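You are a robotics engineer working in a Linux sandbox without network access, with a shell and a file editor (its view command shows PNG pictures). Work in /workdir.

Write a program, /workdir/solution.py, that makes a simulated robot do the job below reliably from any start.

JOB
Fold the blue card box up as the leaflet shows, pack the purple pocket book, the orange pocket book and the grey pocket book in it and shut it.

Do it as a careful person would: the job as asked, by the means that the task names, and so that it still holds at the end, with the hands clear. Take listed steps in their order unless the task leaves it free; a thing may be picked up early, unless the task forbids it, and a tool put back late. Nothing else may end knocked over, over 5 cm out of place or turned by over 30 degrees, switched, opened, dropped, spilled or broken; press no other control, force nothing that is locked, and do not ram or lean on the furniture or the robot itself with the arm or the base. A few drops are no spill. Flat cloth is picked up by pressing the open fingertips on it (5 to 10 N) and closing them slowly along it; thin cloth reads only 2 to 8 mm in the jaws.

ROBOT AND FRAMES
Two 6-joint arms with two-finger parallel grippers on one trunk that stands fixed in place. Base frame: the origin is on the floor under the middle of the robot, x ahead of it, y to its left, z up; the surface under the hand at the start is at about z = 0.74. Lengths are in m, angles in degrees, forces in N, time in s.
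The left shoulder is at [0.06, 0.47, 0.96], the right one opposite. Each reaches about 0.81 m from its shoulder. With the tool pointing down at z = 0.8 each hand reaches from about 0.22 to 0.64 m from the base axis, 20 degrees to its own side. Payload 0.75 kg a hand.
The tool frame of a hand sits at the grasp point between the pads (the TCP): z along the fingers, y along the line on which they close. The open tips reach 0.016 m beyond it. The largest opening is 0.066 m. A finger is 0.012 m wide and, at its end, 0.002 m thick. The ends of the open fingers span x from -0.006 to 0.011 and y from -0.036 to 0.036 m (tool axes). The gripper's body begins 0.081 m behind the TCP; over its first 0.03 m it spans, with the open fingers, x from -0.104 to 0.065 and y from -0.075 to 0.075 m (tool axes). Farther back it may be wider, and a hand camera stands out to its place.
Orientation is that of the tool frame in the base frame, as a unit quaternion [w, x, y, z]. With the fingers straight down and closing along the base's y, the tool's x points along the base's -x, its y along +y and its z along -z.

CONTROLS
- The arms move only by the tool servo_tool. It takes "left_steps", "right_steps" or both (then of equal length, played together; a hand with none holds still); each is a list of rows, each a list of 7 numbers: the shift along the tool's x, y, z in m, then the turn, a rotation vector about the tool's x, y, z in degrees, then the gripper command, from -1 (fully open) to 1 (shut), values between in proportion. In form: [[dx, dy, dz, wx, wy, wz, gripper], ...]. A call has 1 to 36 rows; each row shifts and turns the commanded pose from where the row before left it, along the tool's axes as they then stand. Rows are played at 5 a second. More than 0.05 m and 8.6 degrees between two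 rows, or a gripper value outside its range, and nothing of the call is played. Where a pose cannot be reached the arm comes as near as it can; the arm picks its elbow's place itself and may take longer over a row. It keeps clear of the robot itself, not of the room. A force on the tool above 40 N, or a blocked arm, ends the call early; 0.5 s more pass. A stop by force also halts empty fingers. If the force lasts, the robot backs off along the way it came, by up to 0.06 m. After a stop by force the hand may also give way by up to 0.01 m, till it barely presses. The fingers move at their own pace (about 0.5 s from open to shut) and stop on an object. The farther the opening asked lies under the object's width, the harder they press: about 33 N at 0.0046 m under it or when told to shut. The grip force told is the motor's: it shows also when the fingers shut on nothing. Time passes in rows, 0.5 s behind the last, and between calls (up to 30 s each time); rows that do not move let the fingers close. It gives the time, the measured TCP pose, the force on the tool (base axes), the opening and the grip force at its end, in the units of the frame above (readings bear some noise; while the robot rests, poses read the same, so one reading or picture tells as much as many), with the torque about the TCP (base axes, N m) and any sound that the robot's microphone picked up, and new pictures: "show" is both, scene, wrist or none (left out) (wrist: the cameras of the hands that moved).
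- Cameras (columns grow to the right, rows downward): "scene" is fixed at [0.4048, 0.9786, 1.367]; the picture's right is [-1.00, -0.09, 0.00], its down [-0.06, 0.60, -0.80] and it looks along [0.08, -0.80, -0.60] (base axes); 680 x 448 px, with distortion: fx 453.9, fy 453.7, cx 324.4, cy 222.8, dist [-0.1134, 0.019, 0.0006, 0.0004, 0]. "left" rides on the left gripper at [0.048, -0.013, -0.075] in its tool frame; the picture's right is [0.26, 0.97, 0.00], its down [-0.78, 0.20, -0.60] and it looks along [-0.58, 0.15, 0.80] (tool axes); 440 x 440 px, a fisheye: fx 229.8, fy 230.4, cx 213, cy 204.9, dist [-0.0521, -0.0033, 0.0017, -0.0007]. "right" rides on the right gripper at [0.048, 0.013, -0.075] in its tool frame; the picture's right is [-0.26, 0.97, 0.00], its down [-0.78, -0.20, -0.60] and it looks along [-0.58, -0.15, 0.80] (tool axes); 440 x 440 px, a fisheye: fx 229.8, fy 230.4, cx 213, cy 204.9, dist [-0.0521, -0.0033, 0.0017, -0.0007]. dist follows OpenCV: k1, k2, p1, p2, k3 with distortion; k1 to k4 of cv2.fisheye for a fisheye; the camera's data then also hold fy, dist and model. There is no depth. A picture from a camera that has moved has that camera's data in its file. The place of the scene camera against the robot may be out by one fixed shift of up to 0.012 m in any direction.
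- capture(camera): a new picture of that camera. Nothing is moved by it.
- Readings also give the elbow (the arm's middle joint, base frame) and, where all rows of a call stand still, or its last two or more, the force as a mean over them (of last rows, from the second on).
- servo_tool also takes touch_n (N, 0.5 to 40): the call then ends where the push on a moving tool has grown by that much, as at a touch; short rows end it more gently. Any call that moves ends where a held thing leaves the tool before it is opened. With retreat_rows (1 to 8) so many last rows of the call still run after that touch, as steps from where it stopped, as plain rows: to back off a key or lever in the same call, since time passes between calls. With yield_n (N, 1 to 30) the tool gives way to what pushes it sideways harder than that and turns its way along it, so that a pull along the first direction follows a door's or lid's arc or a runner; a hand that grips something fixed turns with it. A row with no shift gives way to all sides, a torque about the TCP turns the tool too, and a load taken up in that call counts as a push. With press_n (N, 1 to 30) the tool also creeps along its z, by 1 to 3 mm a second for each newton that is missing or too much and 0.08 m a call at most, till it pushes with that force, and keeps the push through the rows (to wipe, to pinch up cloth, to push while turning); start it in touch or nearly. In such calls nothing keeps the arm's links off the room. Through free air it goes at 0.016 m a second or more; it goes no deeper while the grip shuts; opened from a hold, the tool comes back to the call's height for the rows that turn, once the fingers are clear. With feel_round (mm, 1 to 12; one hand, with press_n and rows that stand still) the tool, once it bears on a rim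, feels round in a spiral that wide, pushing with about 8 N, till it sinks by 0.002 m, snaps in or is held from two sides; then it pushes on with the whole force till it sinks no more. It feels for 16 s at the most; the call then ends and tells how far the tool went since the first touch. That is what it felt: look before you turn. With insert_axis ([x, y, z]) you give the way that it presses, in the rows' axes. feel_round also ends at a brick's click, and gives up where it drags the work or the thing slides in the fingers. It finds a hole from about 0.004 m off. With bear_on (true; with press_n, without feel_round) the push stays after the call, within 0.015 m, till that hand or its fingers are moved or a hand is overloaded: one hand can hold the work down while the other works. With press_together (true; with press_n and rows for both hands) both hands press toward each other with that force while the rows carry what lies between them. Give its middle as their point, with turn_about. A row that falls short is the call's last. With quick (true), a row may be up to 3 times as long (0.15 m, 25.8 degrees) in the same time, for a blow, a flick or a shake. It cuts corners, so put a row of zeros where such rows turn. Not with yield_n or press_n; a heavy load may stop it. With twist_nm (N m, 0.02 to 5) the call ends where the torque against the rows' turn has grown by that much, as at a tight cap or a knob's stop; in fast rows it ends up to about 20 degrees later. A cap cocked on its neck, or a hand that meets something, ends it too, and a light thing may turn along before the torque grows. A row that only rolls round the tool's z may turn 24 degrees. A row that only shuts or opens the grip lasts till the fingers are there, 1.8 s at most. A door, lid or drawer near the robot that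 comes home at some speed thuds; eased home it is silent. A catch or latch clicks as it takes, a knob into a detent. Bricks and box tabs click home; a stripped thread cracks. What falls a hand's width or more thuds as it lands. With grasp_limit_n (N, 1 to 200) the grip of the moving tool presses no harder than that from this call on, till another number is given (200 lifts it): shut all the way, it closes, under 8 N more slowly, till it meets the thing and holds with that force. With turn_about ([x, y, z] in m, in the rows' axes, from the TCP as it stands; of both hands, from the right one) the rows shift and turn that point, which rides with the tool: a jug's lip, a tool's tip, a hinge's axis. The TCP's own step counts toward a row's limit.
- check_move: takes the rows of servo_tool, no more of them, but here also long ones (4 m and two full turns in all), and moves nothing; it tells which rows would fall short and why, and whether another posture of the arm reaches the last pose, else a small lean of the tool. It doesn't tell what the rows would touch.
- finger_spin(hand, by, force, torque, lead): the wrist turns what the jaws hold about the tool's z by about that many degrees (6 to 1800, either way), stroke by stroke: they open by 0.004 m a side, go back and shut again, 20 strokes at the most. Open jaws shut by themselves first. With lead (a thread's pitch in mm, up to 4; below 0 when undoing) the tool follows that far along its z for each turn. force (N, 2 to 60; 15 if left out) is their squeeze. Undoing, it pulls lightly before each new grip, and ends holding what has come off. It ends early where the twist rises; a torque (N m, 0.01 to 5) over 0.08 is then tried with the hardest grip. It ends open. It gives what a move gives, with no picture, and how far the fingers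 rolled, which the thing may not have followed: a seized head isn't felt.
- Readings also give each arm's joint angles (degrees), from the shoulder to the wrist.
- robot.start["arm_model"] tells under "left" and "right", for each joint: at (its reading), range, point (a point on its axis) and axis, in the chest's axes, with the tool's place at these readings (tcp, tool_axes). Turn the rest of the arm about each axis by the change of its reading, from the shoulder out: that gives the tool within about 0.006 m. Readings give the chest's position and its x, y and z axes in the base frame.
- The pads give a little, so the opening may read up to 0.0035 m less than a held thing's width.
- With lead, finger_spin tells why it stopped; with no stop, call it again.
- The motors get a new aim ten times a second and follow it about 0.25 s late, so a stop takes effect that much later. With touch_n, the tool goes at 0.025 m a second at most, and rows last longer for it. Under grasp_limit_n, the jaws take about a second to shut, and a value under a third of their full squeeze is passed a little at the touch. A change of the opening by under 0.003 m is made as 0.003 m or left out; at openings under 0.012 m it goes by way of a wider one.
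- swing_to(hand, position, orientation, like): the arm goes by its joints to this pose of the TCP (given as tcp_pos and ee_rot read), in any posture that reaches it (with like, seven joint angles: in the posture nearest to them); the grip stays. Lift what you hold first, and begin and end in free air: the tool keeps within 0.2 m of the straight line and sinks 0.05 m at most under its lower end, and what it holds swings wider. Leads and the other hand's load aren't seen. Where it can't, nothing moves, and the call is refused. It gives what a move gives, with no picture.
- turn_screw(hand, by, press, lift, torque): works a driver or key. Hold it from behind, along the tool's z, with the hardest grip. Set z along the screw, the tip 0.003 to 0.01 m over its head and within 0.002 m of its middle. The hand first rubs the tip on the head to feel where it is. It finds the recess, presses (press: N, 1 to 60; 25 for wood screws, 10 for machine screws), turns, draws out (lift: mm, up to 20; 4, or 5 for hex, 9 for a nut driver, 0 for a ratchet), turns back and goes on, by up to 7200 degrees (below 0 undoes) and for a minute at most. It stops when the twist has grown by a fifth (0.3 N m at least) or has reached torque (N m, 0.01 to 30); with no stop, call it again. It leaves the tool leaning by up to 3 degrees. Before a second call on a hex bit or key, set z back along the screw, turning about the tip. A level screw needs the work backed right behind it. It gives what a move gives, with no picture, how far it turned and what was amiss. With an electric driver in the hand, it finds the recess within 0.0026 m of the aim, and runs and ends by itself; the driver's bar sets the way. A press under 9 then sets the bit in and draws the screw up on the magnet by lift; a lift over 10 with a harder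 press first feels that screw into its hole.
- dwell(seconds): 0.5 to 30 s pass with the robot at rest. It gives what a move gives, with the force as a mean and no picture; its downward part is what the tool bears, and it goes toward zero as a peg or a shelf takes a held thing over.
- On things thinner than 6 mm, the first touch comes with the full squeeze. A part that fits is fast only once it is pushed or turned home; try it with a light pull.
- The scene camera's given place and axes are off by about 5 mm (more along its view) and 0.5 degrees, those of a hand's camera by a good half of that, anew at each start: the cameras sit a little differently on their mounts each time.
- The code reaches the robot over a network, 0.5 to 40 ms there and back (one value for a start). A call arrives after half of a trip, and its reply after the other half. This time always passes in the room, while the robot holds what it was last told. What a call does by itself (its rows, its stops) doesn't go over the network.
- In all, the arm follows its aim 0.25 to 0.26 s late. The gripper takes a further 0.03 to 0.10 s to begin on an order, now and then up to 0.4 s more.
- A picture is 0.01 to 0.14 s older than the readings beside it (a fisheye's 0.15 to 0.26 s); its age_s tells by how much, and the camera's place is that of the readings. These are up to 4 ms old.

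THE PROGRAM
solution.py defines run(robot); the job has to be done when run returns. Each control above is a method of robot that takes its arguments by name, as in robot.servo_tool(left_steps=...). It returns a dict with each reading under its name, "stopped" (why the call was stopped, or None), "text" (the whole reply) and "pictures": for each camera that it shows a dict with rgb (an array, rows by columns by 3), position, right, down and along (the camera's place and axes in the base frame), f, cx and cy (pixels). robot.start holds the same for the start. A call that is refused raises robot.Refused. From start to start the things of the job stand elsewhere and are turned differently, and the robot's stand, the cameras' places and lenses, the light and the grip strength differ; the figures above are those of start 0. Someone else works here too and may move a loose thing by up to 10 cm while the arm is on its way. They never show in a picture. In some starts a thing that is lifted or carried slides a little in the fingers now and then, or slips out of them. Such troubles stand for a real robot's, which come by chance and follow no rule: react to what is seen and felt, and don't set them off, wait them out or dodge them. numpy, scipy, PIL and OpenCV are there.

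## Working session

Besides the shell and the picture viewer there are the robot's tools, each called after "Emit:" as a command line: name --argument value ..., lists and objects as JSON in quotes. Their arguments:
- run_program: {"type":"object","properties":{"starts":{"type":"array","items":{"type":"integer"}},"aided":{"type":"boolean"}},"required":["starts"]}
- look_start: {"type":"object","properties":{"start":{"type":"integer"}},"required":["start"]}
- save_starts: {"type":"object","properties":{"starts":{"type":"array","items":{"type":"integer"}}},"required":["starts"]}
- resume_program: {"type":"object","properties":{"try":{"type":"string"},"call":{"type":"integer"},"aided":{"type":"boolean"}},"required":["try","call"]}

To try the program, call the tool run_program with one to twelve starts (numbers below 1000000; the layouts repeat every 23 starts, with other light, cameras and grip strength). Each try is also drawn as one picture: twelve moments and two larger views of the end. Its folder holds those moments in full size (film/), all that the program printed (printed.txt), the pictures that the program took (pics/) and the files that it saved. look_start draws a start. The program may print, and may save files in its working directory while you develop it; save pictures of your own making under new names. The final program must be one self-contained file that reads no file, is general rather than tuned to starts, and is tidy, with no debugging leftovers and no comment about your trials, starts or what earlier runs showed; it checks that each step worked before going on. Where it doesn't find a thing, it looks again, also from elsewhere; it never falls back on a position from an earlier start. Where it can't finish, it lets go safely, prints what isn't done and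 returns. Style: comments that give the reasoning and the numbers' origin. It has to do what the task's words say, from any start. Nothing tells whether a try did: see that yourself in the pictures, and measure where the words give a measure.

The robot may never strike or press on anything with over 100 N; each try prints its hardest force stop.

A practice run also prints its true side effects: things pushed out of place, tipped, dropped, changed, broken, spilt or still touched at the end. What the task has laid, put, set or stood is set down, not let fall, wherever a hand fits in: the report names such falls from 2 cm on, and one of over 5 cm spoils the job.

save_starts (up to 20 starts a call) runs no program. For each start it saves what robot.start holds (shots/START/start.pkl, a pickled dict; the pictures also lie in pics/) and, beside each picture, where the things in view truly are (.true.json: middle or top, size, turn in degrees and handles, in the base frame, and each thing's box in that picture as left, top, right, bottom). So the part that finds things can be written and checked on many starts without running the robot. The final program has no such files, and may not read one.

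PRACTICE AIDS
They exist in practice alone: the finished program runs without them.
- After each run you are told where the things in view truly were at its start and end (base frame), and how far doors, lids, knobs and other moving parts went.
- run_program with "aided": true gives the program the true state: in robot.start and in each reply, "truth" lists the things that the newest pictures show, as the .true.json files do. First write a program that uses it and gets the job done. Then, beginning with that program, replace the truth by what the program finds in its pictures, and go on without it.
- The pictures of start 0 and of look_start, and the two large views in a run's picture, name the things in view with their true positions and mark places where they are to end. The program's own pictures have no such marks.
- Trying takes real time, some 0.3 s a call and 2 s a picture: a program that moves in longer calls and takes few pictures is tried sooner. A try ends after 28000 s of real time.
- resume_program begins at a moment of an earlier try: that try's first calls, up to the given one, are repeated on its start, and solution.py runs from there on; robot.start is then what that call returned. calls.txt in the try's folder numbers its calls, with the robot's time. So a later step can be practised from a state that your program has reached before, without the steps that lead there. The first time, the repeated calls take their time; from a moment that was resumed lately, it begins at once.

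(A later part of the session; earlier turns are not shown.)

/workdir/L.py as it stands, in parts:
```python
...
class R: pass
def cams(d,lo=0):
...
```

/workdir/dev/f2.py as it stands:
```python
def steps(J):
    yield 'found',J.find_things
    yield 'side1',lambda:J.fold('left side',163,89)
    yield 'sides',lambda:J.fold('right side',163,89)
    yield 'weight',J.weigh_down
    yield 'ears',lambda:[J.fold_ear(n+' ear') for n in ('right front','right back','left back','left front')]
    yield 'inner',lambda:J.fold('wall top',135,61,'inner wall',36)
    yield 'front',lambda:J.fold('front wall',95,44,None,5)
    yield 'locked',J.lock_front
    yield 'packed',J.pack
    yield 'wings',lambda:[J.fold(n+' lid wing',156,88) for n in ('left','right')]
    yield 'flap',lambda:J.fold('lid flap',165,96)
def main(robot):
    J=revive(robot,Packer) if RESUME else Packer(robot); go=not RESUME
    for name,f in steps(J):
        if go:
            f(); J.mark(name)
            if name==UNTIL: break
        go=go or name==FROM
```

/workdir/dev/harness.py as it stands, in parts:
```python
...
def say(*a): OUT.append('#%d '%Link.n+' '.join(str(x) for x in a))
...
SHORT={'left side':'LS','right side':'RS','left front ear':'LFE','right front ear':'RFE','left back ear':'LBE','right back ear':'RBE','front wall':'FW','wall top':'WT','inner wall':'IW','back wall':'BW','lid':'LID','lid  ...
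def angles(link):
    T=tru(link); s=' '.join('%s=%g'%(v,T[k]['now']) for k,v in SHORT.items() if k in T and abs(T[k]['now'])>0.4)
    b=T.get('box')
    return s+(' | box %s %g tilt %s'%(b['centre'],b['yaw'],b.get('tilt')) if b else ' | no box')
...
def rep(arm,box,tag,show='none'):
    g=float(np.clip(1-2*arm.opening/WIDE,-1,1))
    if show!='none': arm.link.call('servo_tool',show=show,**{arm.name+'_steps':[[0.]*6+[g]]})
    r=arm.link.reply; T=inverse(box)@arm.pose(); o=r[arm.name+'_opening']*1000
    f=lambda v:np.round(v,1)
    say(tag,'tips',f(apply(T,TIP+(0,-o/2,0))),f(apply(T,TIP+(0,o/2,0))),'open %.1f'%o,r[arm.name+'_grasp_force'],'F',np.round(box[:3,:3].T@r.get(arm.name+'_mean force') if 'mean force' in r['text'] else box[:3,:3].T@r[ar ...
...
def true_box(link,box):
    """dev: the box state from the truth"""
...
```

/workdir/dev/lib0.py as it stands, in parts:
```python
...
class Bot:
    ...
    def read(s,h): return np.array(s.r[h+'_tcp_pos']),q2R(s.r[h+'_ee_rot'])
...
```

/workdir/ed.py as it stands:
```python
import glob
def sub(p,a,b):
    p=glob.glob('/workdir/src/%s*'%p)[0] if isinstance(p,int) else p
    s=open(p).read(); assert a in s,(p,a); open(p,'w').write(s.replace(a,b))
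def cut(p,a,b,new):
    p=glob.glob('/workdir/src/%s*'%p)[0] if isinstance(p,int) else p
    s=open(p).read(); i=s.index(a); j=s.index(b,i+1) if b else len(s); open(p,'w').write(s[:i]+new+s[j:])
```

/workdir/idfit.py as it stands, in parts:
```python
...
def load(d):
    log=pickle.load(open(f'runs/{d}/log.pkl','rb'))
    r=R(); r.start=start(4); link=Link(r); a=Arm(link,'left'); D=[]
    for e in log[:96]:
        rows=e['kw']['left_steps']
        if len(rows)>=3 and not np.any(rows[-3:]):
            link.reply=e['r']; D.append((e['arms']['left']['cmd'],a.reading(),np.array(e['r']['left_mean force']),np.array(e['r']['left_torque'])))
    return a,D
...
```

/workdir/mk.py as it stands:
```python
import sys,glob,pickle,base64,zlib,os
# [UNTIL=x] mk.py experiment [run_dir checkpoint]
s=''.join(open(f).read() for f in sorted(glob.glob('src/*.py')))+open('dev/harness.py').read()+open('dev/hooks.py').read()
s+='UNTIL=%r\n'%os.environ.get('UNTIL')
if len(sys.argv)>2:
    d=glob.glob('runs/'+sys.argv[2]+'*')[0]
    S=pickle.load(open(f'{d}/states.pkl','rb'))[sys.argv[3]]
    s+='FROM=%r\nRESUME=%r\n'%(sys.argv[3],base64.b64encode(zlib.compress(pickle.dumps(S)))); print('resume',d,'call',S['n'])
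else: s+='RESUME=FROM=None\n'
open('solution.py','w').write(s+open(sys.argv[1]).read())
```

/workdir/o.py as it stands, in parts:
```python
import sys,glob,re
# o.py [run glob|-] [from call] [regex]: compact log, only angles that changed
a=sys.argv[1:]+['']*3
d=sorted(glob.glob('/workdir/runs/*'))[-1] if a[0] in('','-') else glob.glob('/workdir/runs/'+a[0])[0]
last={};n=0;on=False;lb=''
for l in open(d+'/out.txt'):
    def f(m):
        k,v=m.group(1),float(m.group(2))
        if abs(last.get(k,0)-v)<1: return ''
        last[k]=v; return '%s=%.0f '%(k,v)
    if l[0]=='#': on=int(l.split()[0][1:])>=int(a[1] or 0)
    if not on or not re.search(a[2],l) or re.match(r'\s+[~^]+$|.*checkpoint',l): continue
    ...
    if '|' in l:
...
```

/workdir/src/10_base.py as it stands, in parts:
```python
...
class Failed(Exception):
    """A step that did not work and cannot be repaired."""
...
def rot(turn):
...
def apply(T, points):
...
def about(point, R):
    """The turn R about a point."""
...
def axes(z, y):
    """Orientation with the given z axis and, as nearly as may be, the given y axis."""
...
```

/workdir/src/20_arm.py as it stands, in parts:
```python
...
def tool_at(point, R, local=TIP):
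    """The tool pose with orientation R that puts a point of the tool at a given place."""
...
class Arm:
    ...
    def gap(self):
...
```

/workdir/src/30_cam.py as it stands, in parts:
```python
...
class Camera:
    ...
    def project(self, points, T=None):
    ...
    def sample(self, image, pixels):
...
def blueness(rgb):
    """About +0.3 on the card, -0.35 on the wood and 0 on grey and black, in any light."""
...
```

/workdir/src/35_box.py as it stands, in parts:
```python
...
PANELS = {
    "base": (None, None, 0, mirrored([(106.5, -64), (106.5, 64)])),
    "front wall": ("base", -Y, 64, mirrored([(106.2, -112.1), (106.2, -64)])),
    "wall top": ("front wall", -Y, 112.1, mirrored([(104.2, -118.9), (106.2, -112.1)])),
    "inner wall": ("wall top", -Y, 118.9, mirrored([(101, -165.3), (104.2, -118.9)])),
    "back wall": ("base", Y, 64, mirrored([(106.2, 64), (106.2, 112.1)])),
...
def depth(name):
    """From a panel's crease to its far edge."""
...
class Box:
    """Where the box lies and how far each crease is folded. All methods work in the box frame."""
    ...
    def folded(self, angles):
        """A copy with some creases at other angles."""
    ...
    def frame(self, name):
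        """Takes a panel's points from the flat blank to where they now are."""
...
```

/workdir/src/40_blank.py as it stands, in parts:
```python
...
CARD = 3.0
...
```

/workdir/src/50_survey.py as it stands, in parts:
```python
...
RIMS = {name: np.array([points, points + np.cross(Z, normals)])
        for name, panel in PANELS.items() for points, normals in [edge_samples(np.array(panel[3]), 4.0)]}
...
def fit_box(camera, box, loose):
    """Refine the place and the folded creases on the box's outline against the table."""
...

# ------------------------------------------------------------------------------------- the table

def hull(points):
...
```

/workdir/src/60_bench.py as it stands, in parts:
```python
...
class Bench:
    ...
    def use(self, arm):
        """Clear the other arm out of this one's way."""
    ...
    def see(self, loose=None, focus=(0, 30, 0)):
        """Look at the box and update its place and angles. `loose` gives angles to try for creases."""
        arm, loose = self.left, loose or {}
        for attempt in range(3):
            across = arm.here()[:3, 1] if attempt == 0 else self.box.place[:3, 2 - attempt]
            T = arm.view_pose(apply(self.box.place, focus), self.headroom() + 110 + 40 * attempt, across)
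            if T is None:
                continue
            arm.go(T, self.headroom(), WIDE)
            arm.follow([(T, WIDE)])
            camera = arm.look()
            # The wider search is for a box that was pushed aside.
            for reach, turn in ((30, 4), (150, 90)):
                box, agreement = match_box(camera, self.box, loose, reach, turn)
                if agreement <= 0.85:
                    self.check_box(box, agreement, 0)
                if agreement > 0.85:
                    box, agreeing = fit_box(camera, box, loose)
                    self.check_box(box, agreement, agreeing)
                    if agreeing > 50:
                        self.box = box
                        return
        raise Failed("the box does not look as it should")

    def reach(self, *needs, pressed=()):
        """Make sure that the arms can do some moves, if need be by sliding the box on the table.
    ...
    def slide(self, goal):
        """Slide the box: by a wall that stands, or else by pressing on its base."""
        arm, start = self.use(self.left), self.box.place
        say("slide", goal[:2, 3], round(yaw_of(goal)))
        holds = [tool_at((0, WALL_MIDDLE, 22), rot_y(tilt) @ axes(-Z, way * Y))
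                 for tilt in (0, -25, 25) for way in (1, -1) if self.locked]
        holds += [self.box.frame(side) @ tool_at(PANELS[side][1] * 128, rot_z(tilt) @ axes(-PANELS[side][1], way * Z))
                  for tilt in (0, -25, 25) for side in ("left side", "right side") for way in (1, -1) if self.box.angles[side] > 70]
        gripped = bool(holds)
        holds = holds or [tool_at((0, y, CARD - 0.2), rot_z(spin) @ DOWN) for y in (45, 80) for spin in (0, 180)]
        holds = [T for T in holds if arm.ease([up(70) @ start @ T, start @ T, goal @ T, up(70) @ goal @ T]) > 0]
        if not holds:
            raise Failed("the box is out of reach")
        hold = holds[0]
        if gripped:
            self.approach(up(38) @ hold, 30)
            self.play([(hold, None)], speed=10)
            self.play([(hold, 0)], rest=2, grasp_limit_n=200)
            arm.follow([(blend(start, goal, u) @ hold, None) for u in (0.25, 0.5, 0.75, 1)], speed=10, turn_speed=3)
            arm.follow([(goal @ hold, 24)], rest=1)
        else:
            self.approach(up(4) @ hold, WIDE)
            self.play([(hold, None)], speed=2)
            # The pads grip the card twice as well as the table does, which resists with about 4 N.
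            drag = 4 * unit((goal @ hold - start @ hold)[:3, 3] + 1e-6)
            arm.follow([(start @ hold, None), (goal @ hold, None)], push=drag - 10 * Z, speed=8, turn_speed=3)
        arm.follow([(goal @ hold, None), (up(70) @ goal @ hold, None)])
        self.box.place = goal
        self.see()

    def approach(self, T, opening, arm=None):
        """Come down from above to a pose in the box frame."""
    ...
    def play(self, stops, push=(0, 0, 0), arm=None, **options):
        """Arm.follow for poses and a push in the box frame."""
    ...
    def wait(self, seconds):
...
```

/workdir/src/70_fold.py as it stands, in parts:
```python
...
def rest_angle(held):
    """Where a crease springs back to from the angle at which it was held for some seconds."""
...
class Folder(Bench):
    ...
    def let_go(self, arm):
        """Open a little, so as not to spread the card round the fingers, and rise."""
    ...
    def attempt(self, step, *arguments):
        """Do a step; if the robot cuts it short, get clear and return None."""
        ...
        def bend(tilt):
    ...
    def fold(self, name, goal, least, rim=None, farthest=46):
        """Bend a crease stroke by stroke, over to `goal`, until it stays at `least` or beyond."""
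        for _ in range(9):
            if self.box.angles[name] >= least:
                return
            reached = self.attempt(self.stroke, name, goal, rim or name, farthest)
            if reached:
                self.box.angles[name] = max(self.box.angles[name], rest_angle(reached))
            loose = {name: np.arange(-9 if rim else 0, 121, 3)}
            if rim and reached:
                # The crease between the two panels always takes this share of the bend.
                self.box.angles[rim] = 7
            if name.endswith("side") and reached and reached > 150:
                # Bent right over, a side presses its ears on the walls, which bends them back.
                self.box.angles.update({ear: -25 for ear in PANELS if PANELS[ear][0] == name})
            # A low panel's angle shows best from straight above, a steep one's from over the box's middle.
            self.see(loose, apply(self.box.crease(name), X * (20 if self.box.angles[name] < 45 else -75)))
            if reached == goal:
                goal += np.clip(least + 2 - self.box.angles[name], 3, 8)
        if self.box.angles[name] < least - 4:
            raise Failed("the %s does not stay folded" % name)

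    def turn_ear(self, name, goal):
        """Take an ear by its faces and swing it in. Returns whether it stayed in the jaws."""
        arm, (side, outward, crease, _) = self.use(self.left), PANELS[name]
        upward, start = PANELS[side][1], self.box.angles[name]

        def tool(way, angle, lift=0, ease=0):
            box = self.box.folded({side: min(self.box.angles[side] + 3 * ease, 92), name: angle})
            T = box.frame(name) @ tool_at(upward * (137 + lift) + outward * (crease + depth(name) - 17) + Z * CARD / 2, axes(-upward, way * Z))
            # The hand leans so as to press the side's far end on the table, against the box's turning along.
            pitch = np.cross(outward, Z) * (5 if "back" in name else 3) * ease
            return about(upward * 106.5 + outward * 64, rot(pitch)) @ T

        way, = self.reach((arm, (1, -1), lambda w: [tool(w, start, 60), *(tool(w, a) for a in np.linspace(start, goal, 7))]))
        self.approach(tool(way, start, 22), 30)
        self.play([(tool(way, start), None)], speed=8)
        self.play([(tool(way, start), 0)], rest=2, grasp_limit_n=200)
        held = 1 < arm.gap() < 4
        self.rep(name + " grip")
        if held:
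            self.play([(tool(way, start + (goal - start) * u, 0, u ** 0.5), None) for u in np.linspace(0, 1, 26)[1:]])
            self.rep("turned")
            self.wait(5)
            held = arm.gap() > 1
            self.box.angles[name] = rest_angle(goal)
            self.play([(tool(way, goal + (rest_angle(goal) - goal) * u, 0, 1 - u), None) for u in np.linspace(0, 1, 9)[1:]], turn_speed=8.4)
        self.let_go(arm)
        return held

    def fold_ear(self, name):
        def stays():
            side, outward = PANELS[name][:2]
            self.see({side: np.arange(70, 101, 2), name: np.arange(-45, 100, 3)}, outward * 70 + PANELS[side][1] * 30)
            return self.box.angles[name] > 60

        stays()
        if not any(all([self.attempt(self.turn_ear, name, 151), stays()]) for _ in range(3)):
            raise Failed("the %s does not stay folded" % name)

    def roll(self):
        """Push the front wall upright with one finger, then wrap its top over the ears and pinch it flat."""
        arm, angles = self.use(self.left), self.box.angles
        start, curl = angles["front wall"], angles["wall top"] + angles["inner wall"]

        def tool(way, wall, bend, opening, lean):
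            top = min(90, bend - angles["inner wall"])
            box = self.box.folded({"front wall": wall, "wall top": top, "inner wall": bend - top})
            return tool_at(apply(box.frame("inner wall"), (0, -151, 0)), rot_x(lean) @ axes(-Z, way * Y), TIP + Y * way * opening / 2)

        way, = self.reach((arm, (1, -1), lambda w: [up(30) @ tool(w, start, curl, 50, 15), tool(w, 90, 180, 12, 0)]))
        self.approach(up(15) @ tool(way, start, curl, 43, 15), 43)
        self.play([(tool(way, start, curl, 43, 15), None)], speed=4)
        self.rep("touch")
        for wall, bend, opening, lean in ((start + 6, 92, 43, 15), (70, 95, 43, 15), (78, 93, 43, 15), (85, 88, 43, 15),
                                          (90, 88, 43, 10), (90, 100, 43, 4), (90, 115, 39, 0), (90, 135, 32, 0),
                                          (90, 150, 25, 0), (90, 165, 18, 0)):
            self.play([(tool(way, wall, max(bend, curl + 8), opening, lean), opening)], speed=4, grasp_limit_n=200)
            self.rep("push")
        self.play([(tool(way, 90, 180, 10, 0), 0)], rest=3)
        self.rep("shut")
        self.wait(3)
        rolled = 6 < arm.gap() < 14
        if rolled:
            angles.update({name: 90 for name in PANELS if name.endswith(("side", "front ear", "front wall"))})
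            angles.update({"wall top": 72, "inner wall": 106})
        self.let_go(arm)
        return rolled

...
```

View /workdir/v/a.png

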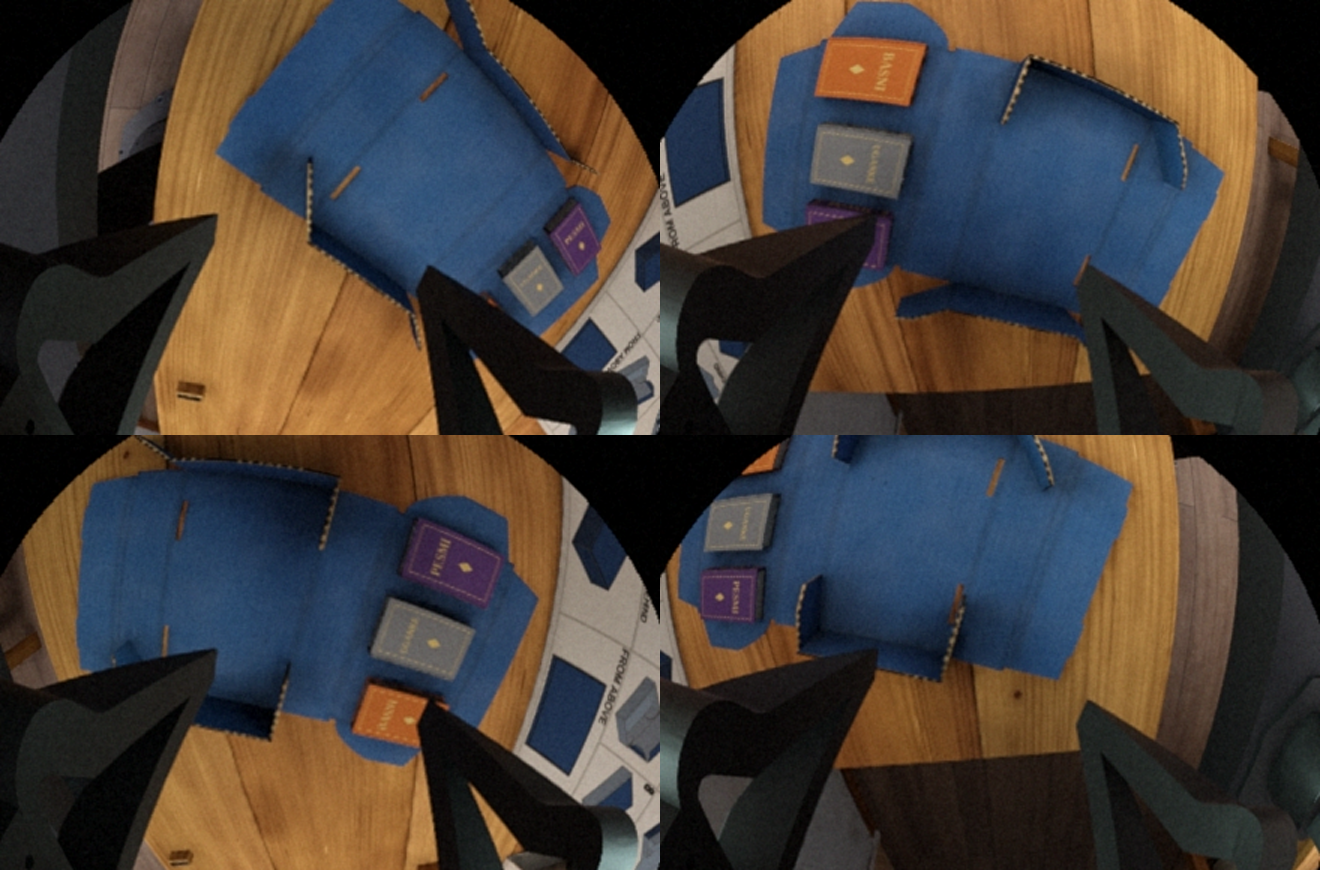

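```bash
cd /workdir && cat > t7.py <<'E'
exec(open('L.py').read()); import sys
def cut_edge(camera, box, name, angles):
    lines = cv2.morphologyEx(cv2.GaussianBlur(blueness(camera.rgb), (0, 0), 0.8), cv2.MORPH_BLACKHAT, np.ones((9, 9)))
    def score(angle):
        points = apply(box.folded({name: angle}).frame(name), RIMS[name][0] - Z * CARD / 2)
        points = points[points[:, 2] > 0.8 * points[:, 2].max()]
        return np.sqrt(camera.sample(lines, camera.project(apply(box.place, points)))).mean() ** 2
    s=np.array([score(a) for a in angles]); k=np.argmax(s)
    return angles[k], s[k], s[np.abs(angles-angles[k])>15].max()
for d in ('063','062','061'):
  d=glob.glob('runs/'+d+'*')[0]
  S=pickle.load(open(d+'/states.pkl','rb'))
  for c in cams(d,160):
    if 'box' not in c.truth or c.name!='left': continue
    l=R(); l.reply={'truth':list(c.truth.values())}
    t=true_box(l,Box(np.eye(4)))
    if max(t.angles[n] for n in PANELS if n.endswith('ear'))<10: continue
    b,_=fit_box(c,t,{'left side':0,'right side':0})
    print(c.n,*['%s %3.0f:%3d %.2f %.2f |'%(SHORT[n],t.angles[n],*cut_edge(c,b,n,np.arange(10,125,1))) for n in PANELS if n.endswith('ear')])
E
python3 t7.py
```

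```text
310 LFE -34: 83 0.05 0.03 | LBE -34: 36 0.05 0.04 | RFE  54: 54 0.11 0.04 | RBE -35: 10 0.00 0.00 |
313 LFE   0: 10 0.00 0.00 | LBE -34: 18 0.03 0.03 | RFE  54: 54 0.06 0.04 | RBE -35: 54 0.02 0.02 |
330 LFE   0: 10 0.00 0.00 | LBE -34: 59 0.03 0.03 | RFE  54: 53 0.08 0.02 | RBE  88: 89 0.19 0.02 |
333 LFE -34:116 0.01 0.01 | LBE -34: 46 0.04 0.04 | RFE  54: 54 0.03 0.02 | RBE  88: 91 0.09 0.01 |
348 LFE -34:114 0.06 0.02 | LBE  88: 89 0.19 0.02 | RFE  54: 10 0.00 0.00 | RBE  88: 90 0.05 0.01 |
351 LFE -34: 89 0.08 0.04 | LBE  88: 89 0.15 0.04 | RFE  54: 54 0.02 0.01 | RBE  88: 10 0.00 0.00 |
365 LFE  88: 88 0.10 0.01 | LBE  87: 88 0.09 0.03 | RFE  54: 54 0.09 0.04 | RBE  88: 89 0.02 0.00 |
378 LFE  88: 21 0.01 0.01 | LBE  87: 87 0.03 0.00 | RFE  54: 53 0.16 0.06 | RBE  88: 89 0.14 0.03 |
390 LFE  88: 18 0.00 0.00 | LBE  87: 88 0.03 0.00 | RFE  54: 53 0.17 0.06 | RBE  88: 88 0.13 0.03 |
407 LFE  88: 87 0.08 0.01 | LBE  87: 88 0.00 0.00 | RFE  54: 54 0.11 0.06 | RBE  88: 89 0.16 0.02 |
414 LFE  88:118 0.02 0.00 | LBE  87: 77 0.00 0.00 | RFE  54:107 0.09 0.02 | RBE  88: 92 0.02 0.01 |
416 LFE  88: 22 0.00 0.00 | LBE  87: 83 0.00 0.00 | RFE  54:112 0.08 0.02 | RBE  87: 74 0.02 0.02 |
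419 LFE  88:108 0.01 0.00 | LBE  87: 20 0.00 0.00 | RFE  54:111 0.10 0.05 | RBE  87: 69 0.02 0.01 |
188 LFE -38: 88 0.05 0.01 | LBE -38:120 0.03 0.03 | RFE  88: 88 0.13 0.01 | RBE -36: 50 0.00 0.00 |
191 LFE   0:115 0.02 0.01 | LBE -38: 13 0.01 0.01 | RFE  88: 87 0.07 0.02 | RBE -36: 58 0.02 0.02 |
199 LFE -38:105 0.03 0.00 | LBE -38: 15 0.04 0.02 | RFE  88: 87 0.11 0.02 | RBE -36: 95 0.03 0.02 |
209 LFE -38:104 0.04 0.00 | LBE -38: 13 0.04 0.02 | RFE  87: 87 0.03 0.02 | RBE -36: 91 0.03 0.02 |
224 LFE   0:114 0.01 0.00 | LBE -38: 13 0.01 0.01 | RFE  87: 86 0.08 0.02 | RBE  88: 89 0.09 0.01 |
227 LFE -38:114 0.06 0.03 | LBE -38: 10 0.03 0.02 | RFE  87: 10 0.00 0.00 | RBE  88: 90 0.04 0.01 |
241 LFE -38: 10 0.00 0.00 | LBE  36: 37 0.19 0.01 | RFE  87:120 0.03 0.02 | RBE  88: 90 0.07 0.01 |
243 LFE -38: 10 0.00 0.00 | LBE  36: 37 0.18 0.02 | RFE  87:100 0.05 0.02 | RBE  88: 90 0.08 0.01 |
246 LFE -38:124 0.04 0.02 | LBE  36: 37 0.19 0.03 | RFE  87: 10 0.00 0.00 | RBE  88: 91 0.08 0.01 |
175 LFE -28: 88 0.06 0.02 | LBE -28: 34 0.03 0.03 | RFE  84: 85 0.13 0.01 | RBE -13:106 0.00 0.00 |
178 LFE   0:112 0.02 0.00 | LBE -28: 14 0.01 0.01 | RFE  84: 82 0.08 0.02 | RBE -13: 20 0.04 0.03 |
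195 LFE   0:114 0.02 0.01 | LBE -28: 16 0.01 0.00 | RFE  83: 83 0.04 0.01 | RBE  83: 84 0.09 0.01 |
198 LFE -28:113 0.04 0.01 | LBE -28: 10 0.06 0.03 | RFE  83: 10 0.00 0.00 | RBE  83: 85 0.04 0.01 |
215 LFE -28:115 0.03 0.02 | LBE  83: 83 0.19 0.01 | RFE  83: 83 0.00 0.00 | RBE  83: 83 0.05 0.01 |
218 LFE -28: 86 0.07 0.05 | LBE  83: 84 0.14 0.02 | RFE  83: 84 0.07 0.01 | RBE  83: 10 0.00 0.00 |
234 LFE  82: 81 0.08 0.01 | LBE  83: 84 0.03 0.00 | RFE  83: 82 0.07 0.00 | RBE  83: 84 0.09 0.03 |
248 LFE  82: 16 0.01 0.00 | LBE  83: 83 0.03 0.00 | RFE  83: 83 0.26 0.03 | RBE  83: 83 0.13 0.03 |
262 LFE  82: 15 0.01 0.00 | LBE  83: 83 0.03 0.00 | RFE  83: 83 0.26 0.02 | RBE  83: 83 0.14 0.04 |
281 LFE  82: 81 0.08 0.02 | LBE  82: 83 0.01 0.00 | RFE  83: 83 0.16 0.06 | RBE  83: 84 0.12 0.01 |
296 LFE  82: 80 0.09 0.02 | LBE  82: 84 0.02 0.00 | RFE  83: 82 0.14 0.01 | RBE  83: 83 0.12 0.03 |
309 LFE  82: 73 0.06 0.02 | LBE  82: 84 0.02 0.00 | RFE  83: 82 0.13 0.02 | RBE  83: 84 0.13 0.02 |
326 LFE  83: 73 0.13 0.03 | LBE  82: 84 0.10 0.02 | RFE  83: 80 0.09 0.04 | RBE  83: 85 0.15 0.03 |
329 LFE   0: 10 0.00 0.00 | LBE   0: 10 0.00 0.00 | RFE  83:104 0.03 0.03 | RBE  83: 84 0.22 0.02 |
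341 LFE  83: 10 0.00 0.00 | LBE   0: 10 0.00 0.00 | RFE  83: 10 0.00 0.00 | RBE  83: 82 0.28 0.03 |
344 LFE  83: 10 0.00 0.00 | LBE  82: 10 0.00 0.00 | RFE  83: 10 0.00 0.00 | RBE  83: 84 0.21 0.03 |
361 LFE  83: 10 0.00 0.00 | LBE  82: 84 0.17 0.02 | RFE   0: 10 0.00 0.00 | RBE  83:103 0.03 0.02 |
388 LFE  83: 10 0.00 0.00 | LBE  82: 80 0.02 0.01 | RFE  83: 86 0.06 0.05 | RBE  83: 82 0.15 0.04 |
407 LFE   0: 10 0.00 0.00 | LBE  82: 57 0.02 0.01 | RFE  83: 82 0.09 0.01 | RBE  83: 83 0.22 0.02 |
410 LFE  83: 10 0.00 0.00 | LBE   0: 10 0.00 0.00 | RFE  83: 89 0.10 0.06 | RBE  83: 10 0.00 0.00 |
427 LFE  83:123 0.01 0.00 | LBE  82: 81 0.07 0.01 | RFE   0: 10 0.00 0.00 | RBE  83: 85 0.09 0.01 |
430 LFE  83: 78 0.28 0.07 | LBE  82: 82 0.05 0.03 | RFE  83: 80 0.06 0.03 | RBE  83: 63 0.01 0.01 |
451 LFE  87: 90 0.19 0.04 | LBE  82: 82 0.07 0.02 | RFE  86: 89 0.23 0.06 | RBE  83: 62 0.02 0.01 |
```

```bash
cd /workdir && python3 - <<'E'
from ed import *
sub('t7.py',"cv2.GaussianBlur(blueness(camera.rgb), (0, 0), 0.8), cv2.MORPH_BLACKHAT","cv2.GaussianBlur(camera.rgb[..., 0] / camera.wood[0], (0, 0), 1.2), cv2.MORPH_TOPHAT")
sub('t7.py',"    if 'box' not in","    if c.n not in (310,330,348,365,188,224,241,175,195,215,234,451): continue\n    if 'box' not in")
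E
python3 t7.py; python3 o.py '061*' 430 | head -40
```

```text
310 LFE -34: 83 0.02 0.01 | LBE -34:123 0.05 0.03 | RFE  54: 53 0.15 0.03 | RBE -35: 10 0.00 0.00 |
330 LFE   0: 10 0.00 0.00 | LBE -34: 59 0.01 0.01 | RFE  54: 53 0.09 0.01 | RBE  88: 89 0.23 0.01 |
348 LFE -34:112 0.04 0.03 | LBE  88: 88 0.17 0.01 | RFE  54: 10 0.00 0.00 | RBE  88: 88 0.05 0.01 |
365 LFE  88: 88 0.13 0.01 | LBE  87: 87 0.11 0.03 | RFE  54: 53 0.12 0.03 | RBE  88: 88 0.02 0.00 |
188 LFE -38: 87 0.03 0.01 | LBE -38: 31 0.04 0.04 | RFE  88: 87 0.17 0.01 | RBE -36: 50 0.01 0.00 |
224 LFE   0:114 0.01 0.00 | LBE -38: 13 0.01 0.00 | RFE  87: 86 0.09 0.02 | RBE  88: 89 0.11 0.01 |
241 LFE -38: 10 0.00 0.00 | LBE  36: 36 0.26 0.02 | RFE  87:114 0.00 0.00 | RBE  88: 87 0.06 0.03 |
175 LFE -28: 88 0.04 0.01 | LBE -28: 34 0.03 0.03 | RFE  84: 84 0.14 0.01 | RBE -13:106 0.00 0.00 |
195 LFE   0:114 0.01 0.01 | LBE -28: 16 0.01 0.00 | RFE  83: 82 0.04 0.01 | RBE  83: 83 0.07 0.00 |
215 LFE -28: 10 0.07 0.06 | LBE  83: 82 0.23 0.01 | RFE  83: 82 0.00 0.00 | RBE  83: 82 0.05 0.00 |
234 LFE  82: 81 0.12 0.01 | LBE  83: 83 0.04 0.00 | RFE  83: 82 0.11 0.01 | RBE  83: 82 0.09 0.05 |
451 LFE  87: 90 0.19 0.03 | LBE  82: 81 0.09 0.03 | RFE  86: 89 0.21 0.04 | RBE  83: 64 0.02 0.01 |
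#430 see 0.96 174 err [-0.2 2] 0.2 ls+9 rs+7 lfe-2 rfe+4 lbe+5 rbe-2 wt-2 iw+8 LS=85 RS=85 LFE=83 RFE=83 LBE=82 RBE=83 FW=52 WT=67 IW=7 |[.457 .258] -81 
#437 touch [.3 -113.8 60] [.2 -72 71.2] o43.2 0.0 F [0 1 3] WT=71 
#438 push [1.8 -101.4 54.6] [1.8 -59.7 65.8] o43.2 0.1 F [-4 -3 3] FW=58 WT=81 
#439 push [2.1 -86.7 50.3] [2.2 -45 61.6] o43.2 0.0 F [-4 -4 3] LFE=86 RFE=86 FW=69 WT=84 
#440 push [2.4 -79.2 47.9] [2.5 -37.5 59.2] o43.2 0.1 F [-3 -4 3] LFE=93 RFE=94 FW=75 
#441 push [3.1 -73.3 47.6] [3.2 -31.6 58.9] o43.2 0.1 F [-4 -6 5] LFE=95 RFE=95 FW=77 |[.458 .258] -81 
#442 push [3.1 -69.3 48.5] [3.4 -26.8 56.3] o43.2 0.2 F [-5 -6 4] LS=86 LFE=100 RFE=101 FW=82 
#443 push [3.4 -66.9 48.6] [3.7 -23.8 52.2] o43.2 0.0 F [-5 -6 10] LS=88 RS=88 LFE=102 RFE=104 FW=84 WT=86 IW=8 
#444 push [3.3 -61.9 48.8] [3.6 -22.1 49.7] o39.8 1.4 F [-6 -6 20] LS=89 RS=89 RFE=106 FW=90 WT=84 
#445 the left arm was stopped in row 3 (left hand): the force on the tool passed its limit at 48 N (the readings are from after the stop); the commanded pose is now the measured one
#451 see 0.99 213 err [-0.6 1.9] 0.3 ls+5 rs+3 lfe-6 lbe+5 rbe-2 fw-2 wt-8 iw+8 LFE=87 RFE=86 FW=52 WT=73 IW=7 |[.461 .257] -81 
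#451 Traceback (most recent call last):
 line 1568, in run
 line 1633, in main
 line 1404, in lock_front
<run_path>.Failed: the front wall is not rolled
```

```bash
cd /workdir && python3 - <<'E'
from ed import *
sub(50,'''# ------------------------------------------------------------------------------------- the table
''','''def find_cut_edge(camera, box, name, angles):
    """The angle of a panel that stands over other card, where only its upper cut edge shows: a thin
    brown line on the blue. None if there is no such line."""
    lines = cv2.morphologyEx(cv2.GaussianBlur(camera.rgb[..., 0] / camera.wood[0], (0, 0), 1.2), cv2.MORPH_TOPHAT, np.ones((9, 9)))

    def strength(angle):
        points = apply(box.folded({name: angle}).frame(name), RIMS[name][0] - Z * CARD / 2)
        points = points[points[:, 2] > 0.8 * points[:, 2].max()]
        return np.sqrt(camera.sample(lines, camera.project(apply(box.place, points)))).mean()

    best = max(angles, key=strength)
    return best if strength(best) > 0.19 else None


# ------------------------------------------------------------------------------------- the table
''')
sub(60,'''                        self.box = box
                        return
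''','''                        self.box = box
                        return camera
''')
cut(70,"    def turn_ear","    def roll",'''    def turn_ear(self, name, goal):
        """Take an ear by its faces and swing it in."""
        arm, (side, outward, crease, _) = self.use(self.left), PANELS[name]
        upward, start = PANELS[side][1], self.box.angles[name]

        def tool(way, angle, lift=0, ease=0):
            # Meanwhile the side leans out, so that the ear's tip clears the card and the slots in it.
            box = self.box.folded({side: 90 - 5 * ease, name: angle})
            T = box.frame(name) @ tool_at(upward * (137 + lift) + outward * (crease + depth(name) - 17) + Z * CARD / 2, axes(-upward, way * Z))
            # The hand leans so as to press the side's far end on the table, against the box's turning along.
            pitch = np.cross(outward, Z) * (5 if "back" in name else 3) * ease
            return about(upward * 106.5 + outward * 64, rot(pitch)) @ T

        way, = self.reach((arm, (1, -1), lambda w: [tool(w, start, 60), *(tool(w, a) for a in np.linspace(start, goal, 7))]))
        self.approach(tool(way, start, 22), 30)
        self.play([(tool(way, start), None)], speed=8)
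        self.play([(tool(way, start), 0)], rest=2, grasp_limit_n=200)
        self.rep(name + " grip")
        if 1 < arm.gap() < 4:
            self.play([(tool(way, start + (goal - start) * u, 0, u ** 0.5), None) for u in np.linspace(0, 1, 26)[1:]])
            self.rep("turned")
            self.wait(5)
            self.box.angles[name] = rest_angle(goal)
            self.play([(tool(way, goal + (rest_angle(goal) - goal) * u, 0, 1 - u), None) for u in np.linspace(0, 1, 9)[1:]], turn_speed=8.4)
            self.rep("back")
        self.let_go(arm)

    def fold_ear(self, name):
        side, outward = PANELS[name][:2]
        for _ in range(5):
            camera = self.see({side: np.arange(70, 101, 2), name: np.arange(-45, 100, 3)}, outward * 70 + PANELS[side][1] * 50)
            if self.box.angles[name] > 10:
                angle = find_cut_edge(camera, self.box, name, np.arange(10, 120))
                say(name, angle)
                self.box.angles[name] = angle or 45
                if self.box.angles[name] > 80:
                    return
            self.attempt(self.turn_ear, name, 151)
        raise Failed("the %s does not stay folded" % name)

''')
sub(70,"{ear: -25 for","{ear: -32 for")
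sub('dev/f2.py',"    yield 'weight',J.weigh_down\n","")
sub('dev/f2.py',"    yield 'locked'","    yield 'weight',J.weigh_down\n    yield 'locked'")
E
UNTIL=front python3 mk.py dev/f2.py 063 sides
```

```text
resume runs/063_start2 call 193
```

Emit:
resume_program --try "063_start2" --call 193 --aided true

```text
start 2: the program ran to its end; ended at 829 s after 264 calls; force stops 0; side effects: none; picture: runs/064_start2/film.png
truly, at the start (base frame, m): blue card box middle [0.442, 0.254, 0.741], turned -82.0 degrees; purple pocket book middle [0.52, 0.003, 0.748], turned 72.0 degrees; blue card box inside top [0.443, 0.254, 0.743], turned -82.0 degrees; orange pocket book middle [0.408, -0.166, 0.748], turned 148.0 degrees; grey pocket book middle [0.356, 0.0, 0.748], turned -76.0 degrees; letter i block middle [0.285, -0.087, 0.752], turned -82.0 degrees; blue card box right front ear middle [0.371, 0.112, 0.741], turned to -0.0 degrees (shut 90.0, open 0.0); blue card box right side middle [0.46, 0.125, 0.741], turned to 0.0 degrees (shut 90.0, open 0.0); blue card box wall top middle [0.327, 0.238, 0.741], turned to -0.0 degrees (shut 90.0, open 0.0); blue card box front wall middle [0.354, 0.242, 0.741], turned to -0.0 degrees (shut 90.0, open 0.0); blue card box inner wall middle [0.301, 0.234, 0.741], turned to -0.0 degrees (shut 90.0, open 0.0); blue card box left front ear middle [0.335, 0.371, 0.741], turned to -0.0 degrees (shut 90.0, open 0.0); letter r block middle [0.523, -0.24, 0.752], turned -90.0 degrees; blue card box right back ear middle [0.547, 0.137, 0.741], turned to 0.0 degrees (shut 90.0, open 0.0); blue card box left side middle [0.424, 0.384, 0.741], turned to 0.0 degrees (shut 90.0, open 0.0); blue card box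 back wall middle [0.529, 0.266, 0.741], turned to -0.0 degrees (shut 90.0, open 0.0)
truly, at the end (base frame, m): blue card box middle [0.524, 0.334, 0.742], turned -62.0 degrees; purple pocket book middle [0.52, 0.003, 0.748], turned 72.0 degrees; blue card box inside top [0.525, 0.334, 0.743], turned -62.0 degrees; orange pocket book middle [0.408, -0.166, 0.748], turned 148.0 degrees; grey pocket book middle [0.356, 0.0, 0.748], turned -76.0 degrees; blue card box right front ear middle [0.506, 0.235, 0.767], turned to 88.0 degrees (shut 90.0, open 0.0); blue card box left front ear middle [0.432, 0.372, 0.765], turned to 85.6 degrees (shut 90.0, open 0.0); blue card box inner wall middle [0.4, 0.267, 0.752], turned to -1.2 degrees (shut 90.0, open 0.0); blue card box front wall middle [0.446, 0.292, 0.742], turned to -0.0 degrees (shut 90.0, open 0.0); blue card box wall top middle [0.422, 0.279, 0.743], turned to 21.4 degrees (shut 90.0, open 0.0); blue card box right side middle [0.574, 0.239, 0.766], turned to 87.3 degrees (shut 90.0, open 0.0); blue card box left side middle [0.474, 0.427, 0.766], turned to 91.6 degrees (shut 90.0, open 0.0); blue card box right back ear middle [0.616, 0.291, 0.767], turned to 87.6 degrees (shut 90.0, open 0.0); blue card box left back ear middle [0.541, 0.432, 0.765], turned to 87.0 degrees (shut 90.0, open 0.0); blue card box back wall middle [0.602, 0.375, 0.742], turned to -0.0 degrees (shut 90.0, open 0.0); blue card box lid middle [0.675, 0.414, 0.742], turned to 0.0 degrees (shut 90.0, open 0.0)
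truly, parts that move: blue card box right front ear turns from 90 (shut) to 0 (open) degrees: -0 at the start, -70 to 151.9 on the way, 88 at the end; blue card box right side turns from 90 (shut) to 0 (open) degrees: 0 at the start, 0 to 158.3 on the way, 87.3 at the end; blue card box wall top turns from 90 (shut) to 0 (open) degrees: -0 at the start, -0 to 128.4 on the way, 21.4 at the end; blue card box front wall turns from 90 (shut) to 0 (open) degrees: -0 at the start, -2.8 to 2.4 on the way, -0 at the end; blue card box inner wall turns from 90 (shut) to 0 (open) degrees: -0 at the start, -2.1 to 14.3 on the way, -1.2 at the end; blue card box left front ear turns from 90 (shut) to 0 (open) degrees: -0 at the start, -65.3 to 147.8 on the way, 85.6 at the end; blue card box right back ear turns from 90 (shut) to 0 (open) degrees: 0 at the start, -70 to 151 on the way, 87.6 at the end; blue card box left side turns from 90 (shut) to 0 (open) degrees: 0 at the start, 0 to 156.8 on the way, 91.6 at the end
EXC
```

```bash
cd /workdir && python3 o.py
```

```text
#196 see 0.99 256 err [.2 1.4] 0.1 lfe+8 lbe+9 rbe+10 LS=92 RS=93 LFE=-34 RFE=-35 LBE=-34 RBE=-35 |[.43 .287] -87 
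#204 right front ear grip [131.6 -95.1 31.6] [130.2 -96.1 31.5] o1.8 30.2 F [1 1 3] 
#206 turned [88 -20.8 33.9] [89.7 -19.9 33.7] o2.0 30.1 F [-3 -4 5] RS=87 RFE=152 BW=2 |[.429 .285 .743] -86 tilt 1
#208 back [63.1 -60.5 33] [63.1 -58.7 33] o1.8 30.1 F [4 6 -4] RS=89 RFE=92 |[.429 .287 .743] -86 tilt 1
#213 see 0.99 201 err [-0.8 0.8] 0.4 lfe+8 lbe+9 rbe+10 RFE=89 |[.429 .287] -86 
#213 right front ear 89
#216 see 1.00 193 err [-0.1 1.7] 0.3 lbe+9 
#216 slide [419.83 270.14] -66
#227 see 0.99 215 err [.2 1.9] 0.4 lfe+8 lbe+9 |[.417 .272] -67 
#234 right back ear grip [126.6 90.3 28.8] [128.1 89.2 28.8] o1.8 29.5 F [-2 -2 3] 
#236 turned [91.4 29.3 32.6] [89.5 30.3 32.9] o2.2 29.8 F [-6 -2 6] RS=87 RBE=151 FW=2 BW=-0 |[.418 .272 .744] -67 tilt 2
#238 back [68.9 60.3 30.8] [68.9 62.1 30.8] o1.8 30.1 F [-3 -3 0] RBE=90 FW=1 |[.415 .273] -66 
#243 see 0.99 172 err [.4 1.6] 0.3 lbe+9 rbe+2 RBE=88 
#243 right back ear 88
#246 see 0.99 200 err [.1 1.5] 0.3 ls-2 lfe+8 lbe+9 
#252 left back ear grip [-122.3 95 30.7] [-123.9 94.3 30.7] o1.8 30.3 F [1 2 2] LS=90 LBE=-24 |[.414 .274] -66 
#254 turned [-90.4 24.9 33.8] [-88.5 26 34.1] o2.2 30.1 F [3 5 1] LS=87 LBE=150 FW=2 |[.412 .274 .744] -67 tilt 2
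#256 back [-66.9 62.3 34] [-66.9 64.1 34] o1.8 30.3 F [-4 -4 1] LBE=89 FW=1 |[.413 .274 .743] -68 tilt 1
#261 see 0.99 190 err [-0.1 1.6] 0.3 lfe+8 lbe+2 LBE=88 |[.413 .274] -68 
#261 left back ear 88
#264 see 0.98 193 err [-0.2 1.6] 0.4 
#272 left front ear grip [-130.7 -96.8 32.4] [-129.2 -97.8 32.4] o1.8 29.7 F [-0 0 3] |[.413 .273] -68 tilt 1
#274 turned [-83.7 -22.3 32.6] [-86.2 -20.9 32.3] o2.8 29.7 F [2 2 13] LS=92 LFE=148 |[.417 .281] -66 
#276 back [-64.1 -62 32.1] [-64.2 -60.2 32.1] o1.8 30.6 F [4 3 -2] LFE=88 |[.416 .282] -64 
#281 see 0.99 209 err [.2 1.4] 0.4 lfe+3 LFE=86 |[.416 .282] -65 
#281 left front ear 86
#291 wall top top 45 d=9 o=61.0/62.5 O=57.6 [30.6 -1.1 40.9] [-9 -1.1 1.8] o55.6 8.8 F [7 -6 25] WT=41 IW=14 
#297 see 0.99 211 err [-0.3 1.1] 0.3 wt-9 iw+8 WT=19 IW=-1 |[.417 .282] -65 
#305 wall top top 45 d=11 o=58.8/62.1 O=54.2 [27 -0.2 38.2] [-9.7 -0.2 2.1] o51.4 5.2 F [9 -8 23] WT=60 IW=12 |[.416 .282] -65 
#311 see 0.99 216 err [0 1.2] 0.4 wt-7 iw+6 WT=31 IW=1 |[.416 .283] -64 
#321 wall top top 45 d=16 o=56.0/61.7 O=46.4 [9.5 -0.1 24.4] [-13.5 -0.1 2.4] o31.8 0.2 F [7 -3 15] WT=94 IW=11 |[.415 .282] -64 
#322 closed g=135 end=12.5 [-5.7 -0.5 9.1] [-13 -0.5 1.8] o10.4 0.1 F [11 -8 24] WT=128 IW=3 
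#330 see 0.99 216 err [.4 1.8] 0.4 wt-6 iw+6 WT=70 IW=2 |[.418 .284] -64 
#341 front wall top 45 d=5 o=56.4/53.1 O=49.7 [30 1.4 28.4] [3.3 1.7 1.9] o37.6 0.1 F [9 -2 17] WT=24 |[.421 .284] -65 
#346 see 0.93 153 err [-0.1 1.3] 0.3 fw-15 wt+40 iw+8 IW=-2 |[.428 .291] -65 
#356 front wall top 45 d=5 o=54.0/51.4 O=48.0 [27.8 2.3 25.6] [4 2.2 2] o33.6 0.1 F [10 -4 17] WT=23 |[.434 .29] -65 
#361 see 0.93 147 err [-0.7 1.5] 0.4 fw-16 wt+42 iw+8 |[.439 .295] -64 
#369 front wall top 45 d=5 o=45.6/51.3 O=47.9 [27.1 1.3 25.7] [2.8 1.2 1.8] o34.0 0.1 F [10 -5 15] |[.457 .303] -64 
#374 see 0.92 135 err [-0.5 1] 0.4 fw-16 wt+43 iw+8 |[.462 .306] -64 
#381 front wall top 45 d=5 o=52.8/51.2 O=47.9 [28 1.7 25.9] [4.1 1.6 2.1] o33.8 0.0 F [11 -5 17] |[.468 .308] -64 
#386 see 0.92 128 err [.9 2] 0.7 wt+43 iw+8 WT=22 |[.474 .311] -64 
#396 front wall top 45 d=5 o=46.8/53.1 O=49.7 [29.6 1.9 27.8] [3.8 1.8 2.1] o36.4 0.0 F [11 -5 17] |[.489 .319] -63 
#401 see 0.92 119 err [-0.9 1.8] 0.4 fw-16 wt+43 iw+8 |[.496 .324] -63 
#412 front wall top 45 d=5 o=56.8/51.2 O=47.8 [29.3 3.5 26.1] [5.6 3.5 2.3] o33.6 0.1 F [11 -5 18] |[.498 .32] -63 
#417 see 0.93 118 err [-1.1 2.1] 0.4 fw-14 wt+43 iw+9 |[.504 .323] -63 
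#425 front wall top 45 d=5 o=57.2/51.6 O=48.3 [28.1 1.7 26.9] [3.6 1.6 2.3] o34.8 0.0 F [11 -5 16] |[.509 .327] -63 
#430 see 0.93 108 err [-0.3 1.9] 0.5 fw-12 wt+43 iw+8 |[.514 .329] -63 
#440 front wall top 45 d=5 o=60.8/52.1 O=48.7 [24.3 1.5 26.9] [-0.8 1.6 2.2] o35.2 0.0 F [10 -3 16] |[.516 .33] -63 
#445 see 0.93 110 err [.4 3.1] 1.0 wt+43 iw+8 |[.519 .332] -63 
#452 front wall top 45 d=5 o=61.6/53.1 O=49.7 [25.5 0.7 28.8] [-0.5 0.5 2.8] o36.8 0.0 F [12 -6 19] |[.52 .332] -63 
#457 see 0.93 111 err [.2 2.7] 1.0 wt+43 iw+8 |[.524 .334] -62 
#457 Traceback (most recent call last):
 line 1588, in run
 line 1653, in main
 line 1643, in <lambda>
 line 1315, in fold
<run_path>.Failed: the front wall does not stay folded
```

```bash
cd /workdir && python3 - <<'E'
from ed import *
sub(70,'''            loose = {name: np.arange(-9 if rim else 0, 121, 3)}
            if rim and reached:
                # The crease between the two panels always takes this share of the bend.
                self.box.angles[rim] = 7
''','''            loose = {name: np.arange(0, 121, 3)}
''')
sub(70,'''        def tool(way, angle, lift=0, ease=0):
            # Meanwhile the side leans out, so that the ear's tip clears the card and the slots in it.
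            box = self.box.folded({side: 90 - 5 * ease, name: angle})''','''        def tool(way, angle, lift=0, ease=0, upright=90):
            # Meanwhile the side leans out, so that the ear's tip clears the card and the slots in it.
            box = self.box.folded({side: upright - 6 * ease, name: angle})''')
sub(70,'''            self.rep("back")
''','''            self.rep("back")
            # The side stays where it is left, so it is tipped in until the ear sits on the base and slips in the jaws.
            self.play([(tool(way, rest_angle(goal), upright=97), None)], turn_speed=2, rest=5)
            self.rep("in")
''')
sub('dev/f2.py',"135,61","143,81")
E
UNTIL=locked python3 mk.py dev/f2.py 063 sides
```

```text
resume runs/063_start2 call 193
```

Emit:
resume_program --try "063_start2" --call 193 --aided true

```text
start 2: the program ran to its end; ended at 1061 s after 417 calls; force stops 1, the hardest at 46 N; side effects: none; picture: runs/065_start2/film.png
truly, at the start (base frame, m): blue card box middle [0.442, 0.254, 0.741], turned -82.0 degrees; purple pocket book middle [0.52, 0.003, 0.748], turned 72.0 degrees; blue card box inside top [0.443, 0.254, 0.743], turned -82.0 degrees; orange pocket book middle [0.408, -0.166, 0.748], turned 148.0 degrees; grey pocket book middle [0.356, 0.0, 0.748], turned -76.0 degrees; letter i block middle [0.285, -0.087, 0.752], turned -82.0 degrees; blue card box right front ear middle [0.371, 0.112, 0.741], turned to -0.0 degrees (shut 90.0, open 0.0); blue card box right side middle [0.46, 0.125, 0.741], turned to 0.0 degrees (shut 90.0, open 0.0); blue card box wall top middle [0.327, 0.238, 0.741], turned to -0.0 degrees (shut 90.0, open 0.0); blue card box front wall middle [0.354, 0.242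, 0.741], turned to -0.0 degrees (shut 90.0, open 0.0); blue card box inner wall middle [0.301, 0.234, 0.741], turned to -0.0 degrees (shut 90.0, open 0.0); blue card box left front ear middle [0.335, 0.371, 0.741], turned to -0.0 degrees (shut 90.0, open 0.0); letter r block middle [0.523, -0.24, 0.752], turned -90.0 degrees; blue card box right back ear middle [0.547, 0.137, 0.741], turned to 0.0 degrees (shut 90.0, open 0.0); blue card box left side middle [0.424, 0.384, 0.741], turned to 0.0 degrees (shut 90.0, open 0.0); blue card box back wall middle [0.529, 0.266, 0.741], turned to -0.0 degrees (shut 90.0, open 0.0)
truly, at the end (base frame, m): blue card box middle [0.525, 0.294, 0.742], turned -90.0 degrees; purple pocket book middle [0.684, 0.372, 0.752], turned 89.0 degrees; blue card box inside top [0.527, 0.294, 0.743], turned -90.0 degrees; orange pocket book middle [0.683, 0.22, 0.751], turned -90.0 degrees; grey pocket book middle [0.68, 0.296, 0.751], turned -91.0 degrees; blue card box left back ear middle [0.586, 0.373, 0.765], turned to 88.9 degrees (shut 90.0, open 0.0); blue card box right back ear middle [0.587, 0.215, 0.765], turned to 87.5 degrees (shut 90.0, open 0.0); blue card box back wall middle [0.613, 0.294, 0.742], turned to -0.8 degrees (shut 90.0, open 0.0); blue card box left side middle [0.524, 0.399, 0.766], turned to 91.9 degrees (shut 90.0, open 0.0); blue card box right side middle [0.525, 0.188, 0.766], turned to 91.2 degrees (shut 90.0, open 0.0); blue card box inner wall middle [0.419, 0.293, 0.784], turned to 11.2 degrees (shut 90.0, open 0.0); blue card box left front ear middle [0.463, 0.37, 0.765], turned to 88.1 degrees (shut 90.0, open 0.0); blue card box right front ear middle [0.463, 0.216, 0.765], turned to 86.1 degrees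 (shut 90.0, open 0.0); blue card box front wall middle [0.437, 0.293, 0.748], turned to 15.2 degrees (shut 90.0, open 0.0); blue card box wall top middle [0.414, 0.293, 0.757], turned to 75.5 degrees (shut 90.0, open 0.0); blue card box lid middle [0.696, 0.294, 0.741], turned to 0.6 degrees (shut 90.0, open 0.0)
truly, parts that move: blue card box right front ear turns from 90 (shut) to 0 (open) degrees: -0 at the start, -35.3 to 147.7 on the way, 86.1 at the end; blue card box right side turns from 90 (shut) to 0 (open) degrees: 0 at the start, 0 to 93 on the way, 91.2 at the end; blue card box wall top turns from 90 (shut) to 0 (open) degrees: -0 at the start, -0 to 136.1 on the way, 75.5 at the end; blue card box front wall turns from 90 (shut) to 0 (open) degrees: -0 at the start, -0.1 to 90.6 on the way, 15.2 at the end; blue card box inner wall turns from 90 (shut) to 0 (open) degrees: -0 at the start, -0 to 24 on the way, 11.2 at the end; blue card box left front ear turns from 90 (shut) to 0 (open) degrees: -0 at the start, -37.4 to 151 on the way, 88.1 at the end; blue card box right back ear turns from 90 (shut) to 0 (open) degrees: 0 at the start, -35.6 to 151.4 on the way, 87.5 at the end; blue card box left side turns from 90 (shut) to 0 (open) degrees: 0 at the start, 0 to 93.2 on the way, 91.9 at the end
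```

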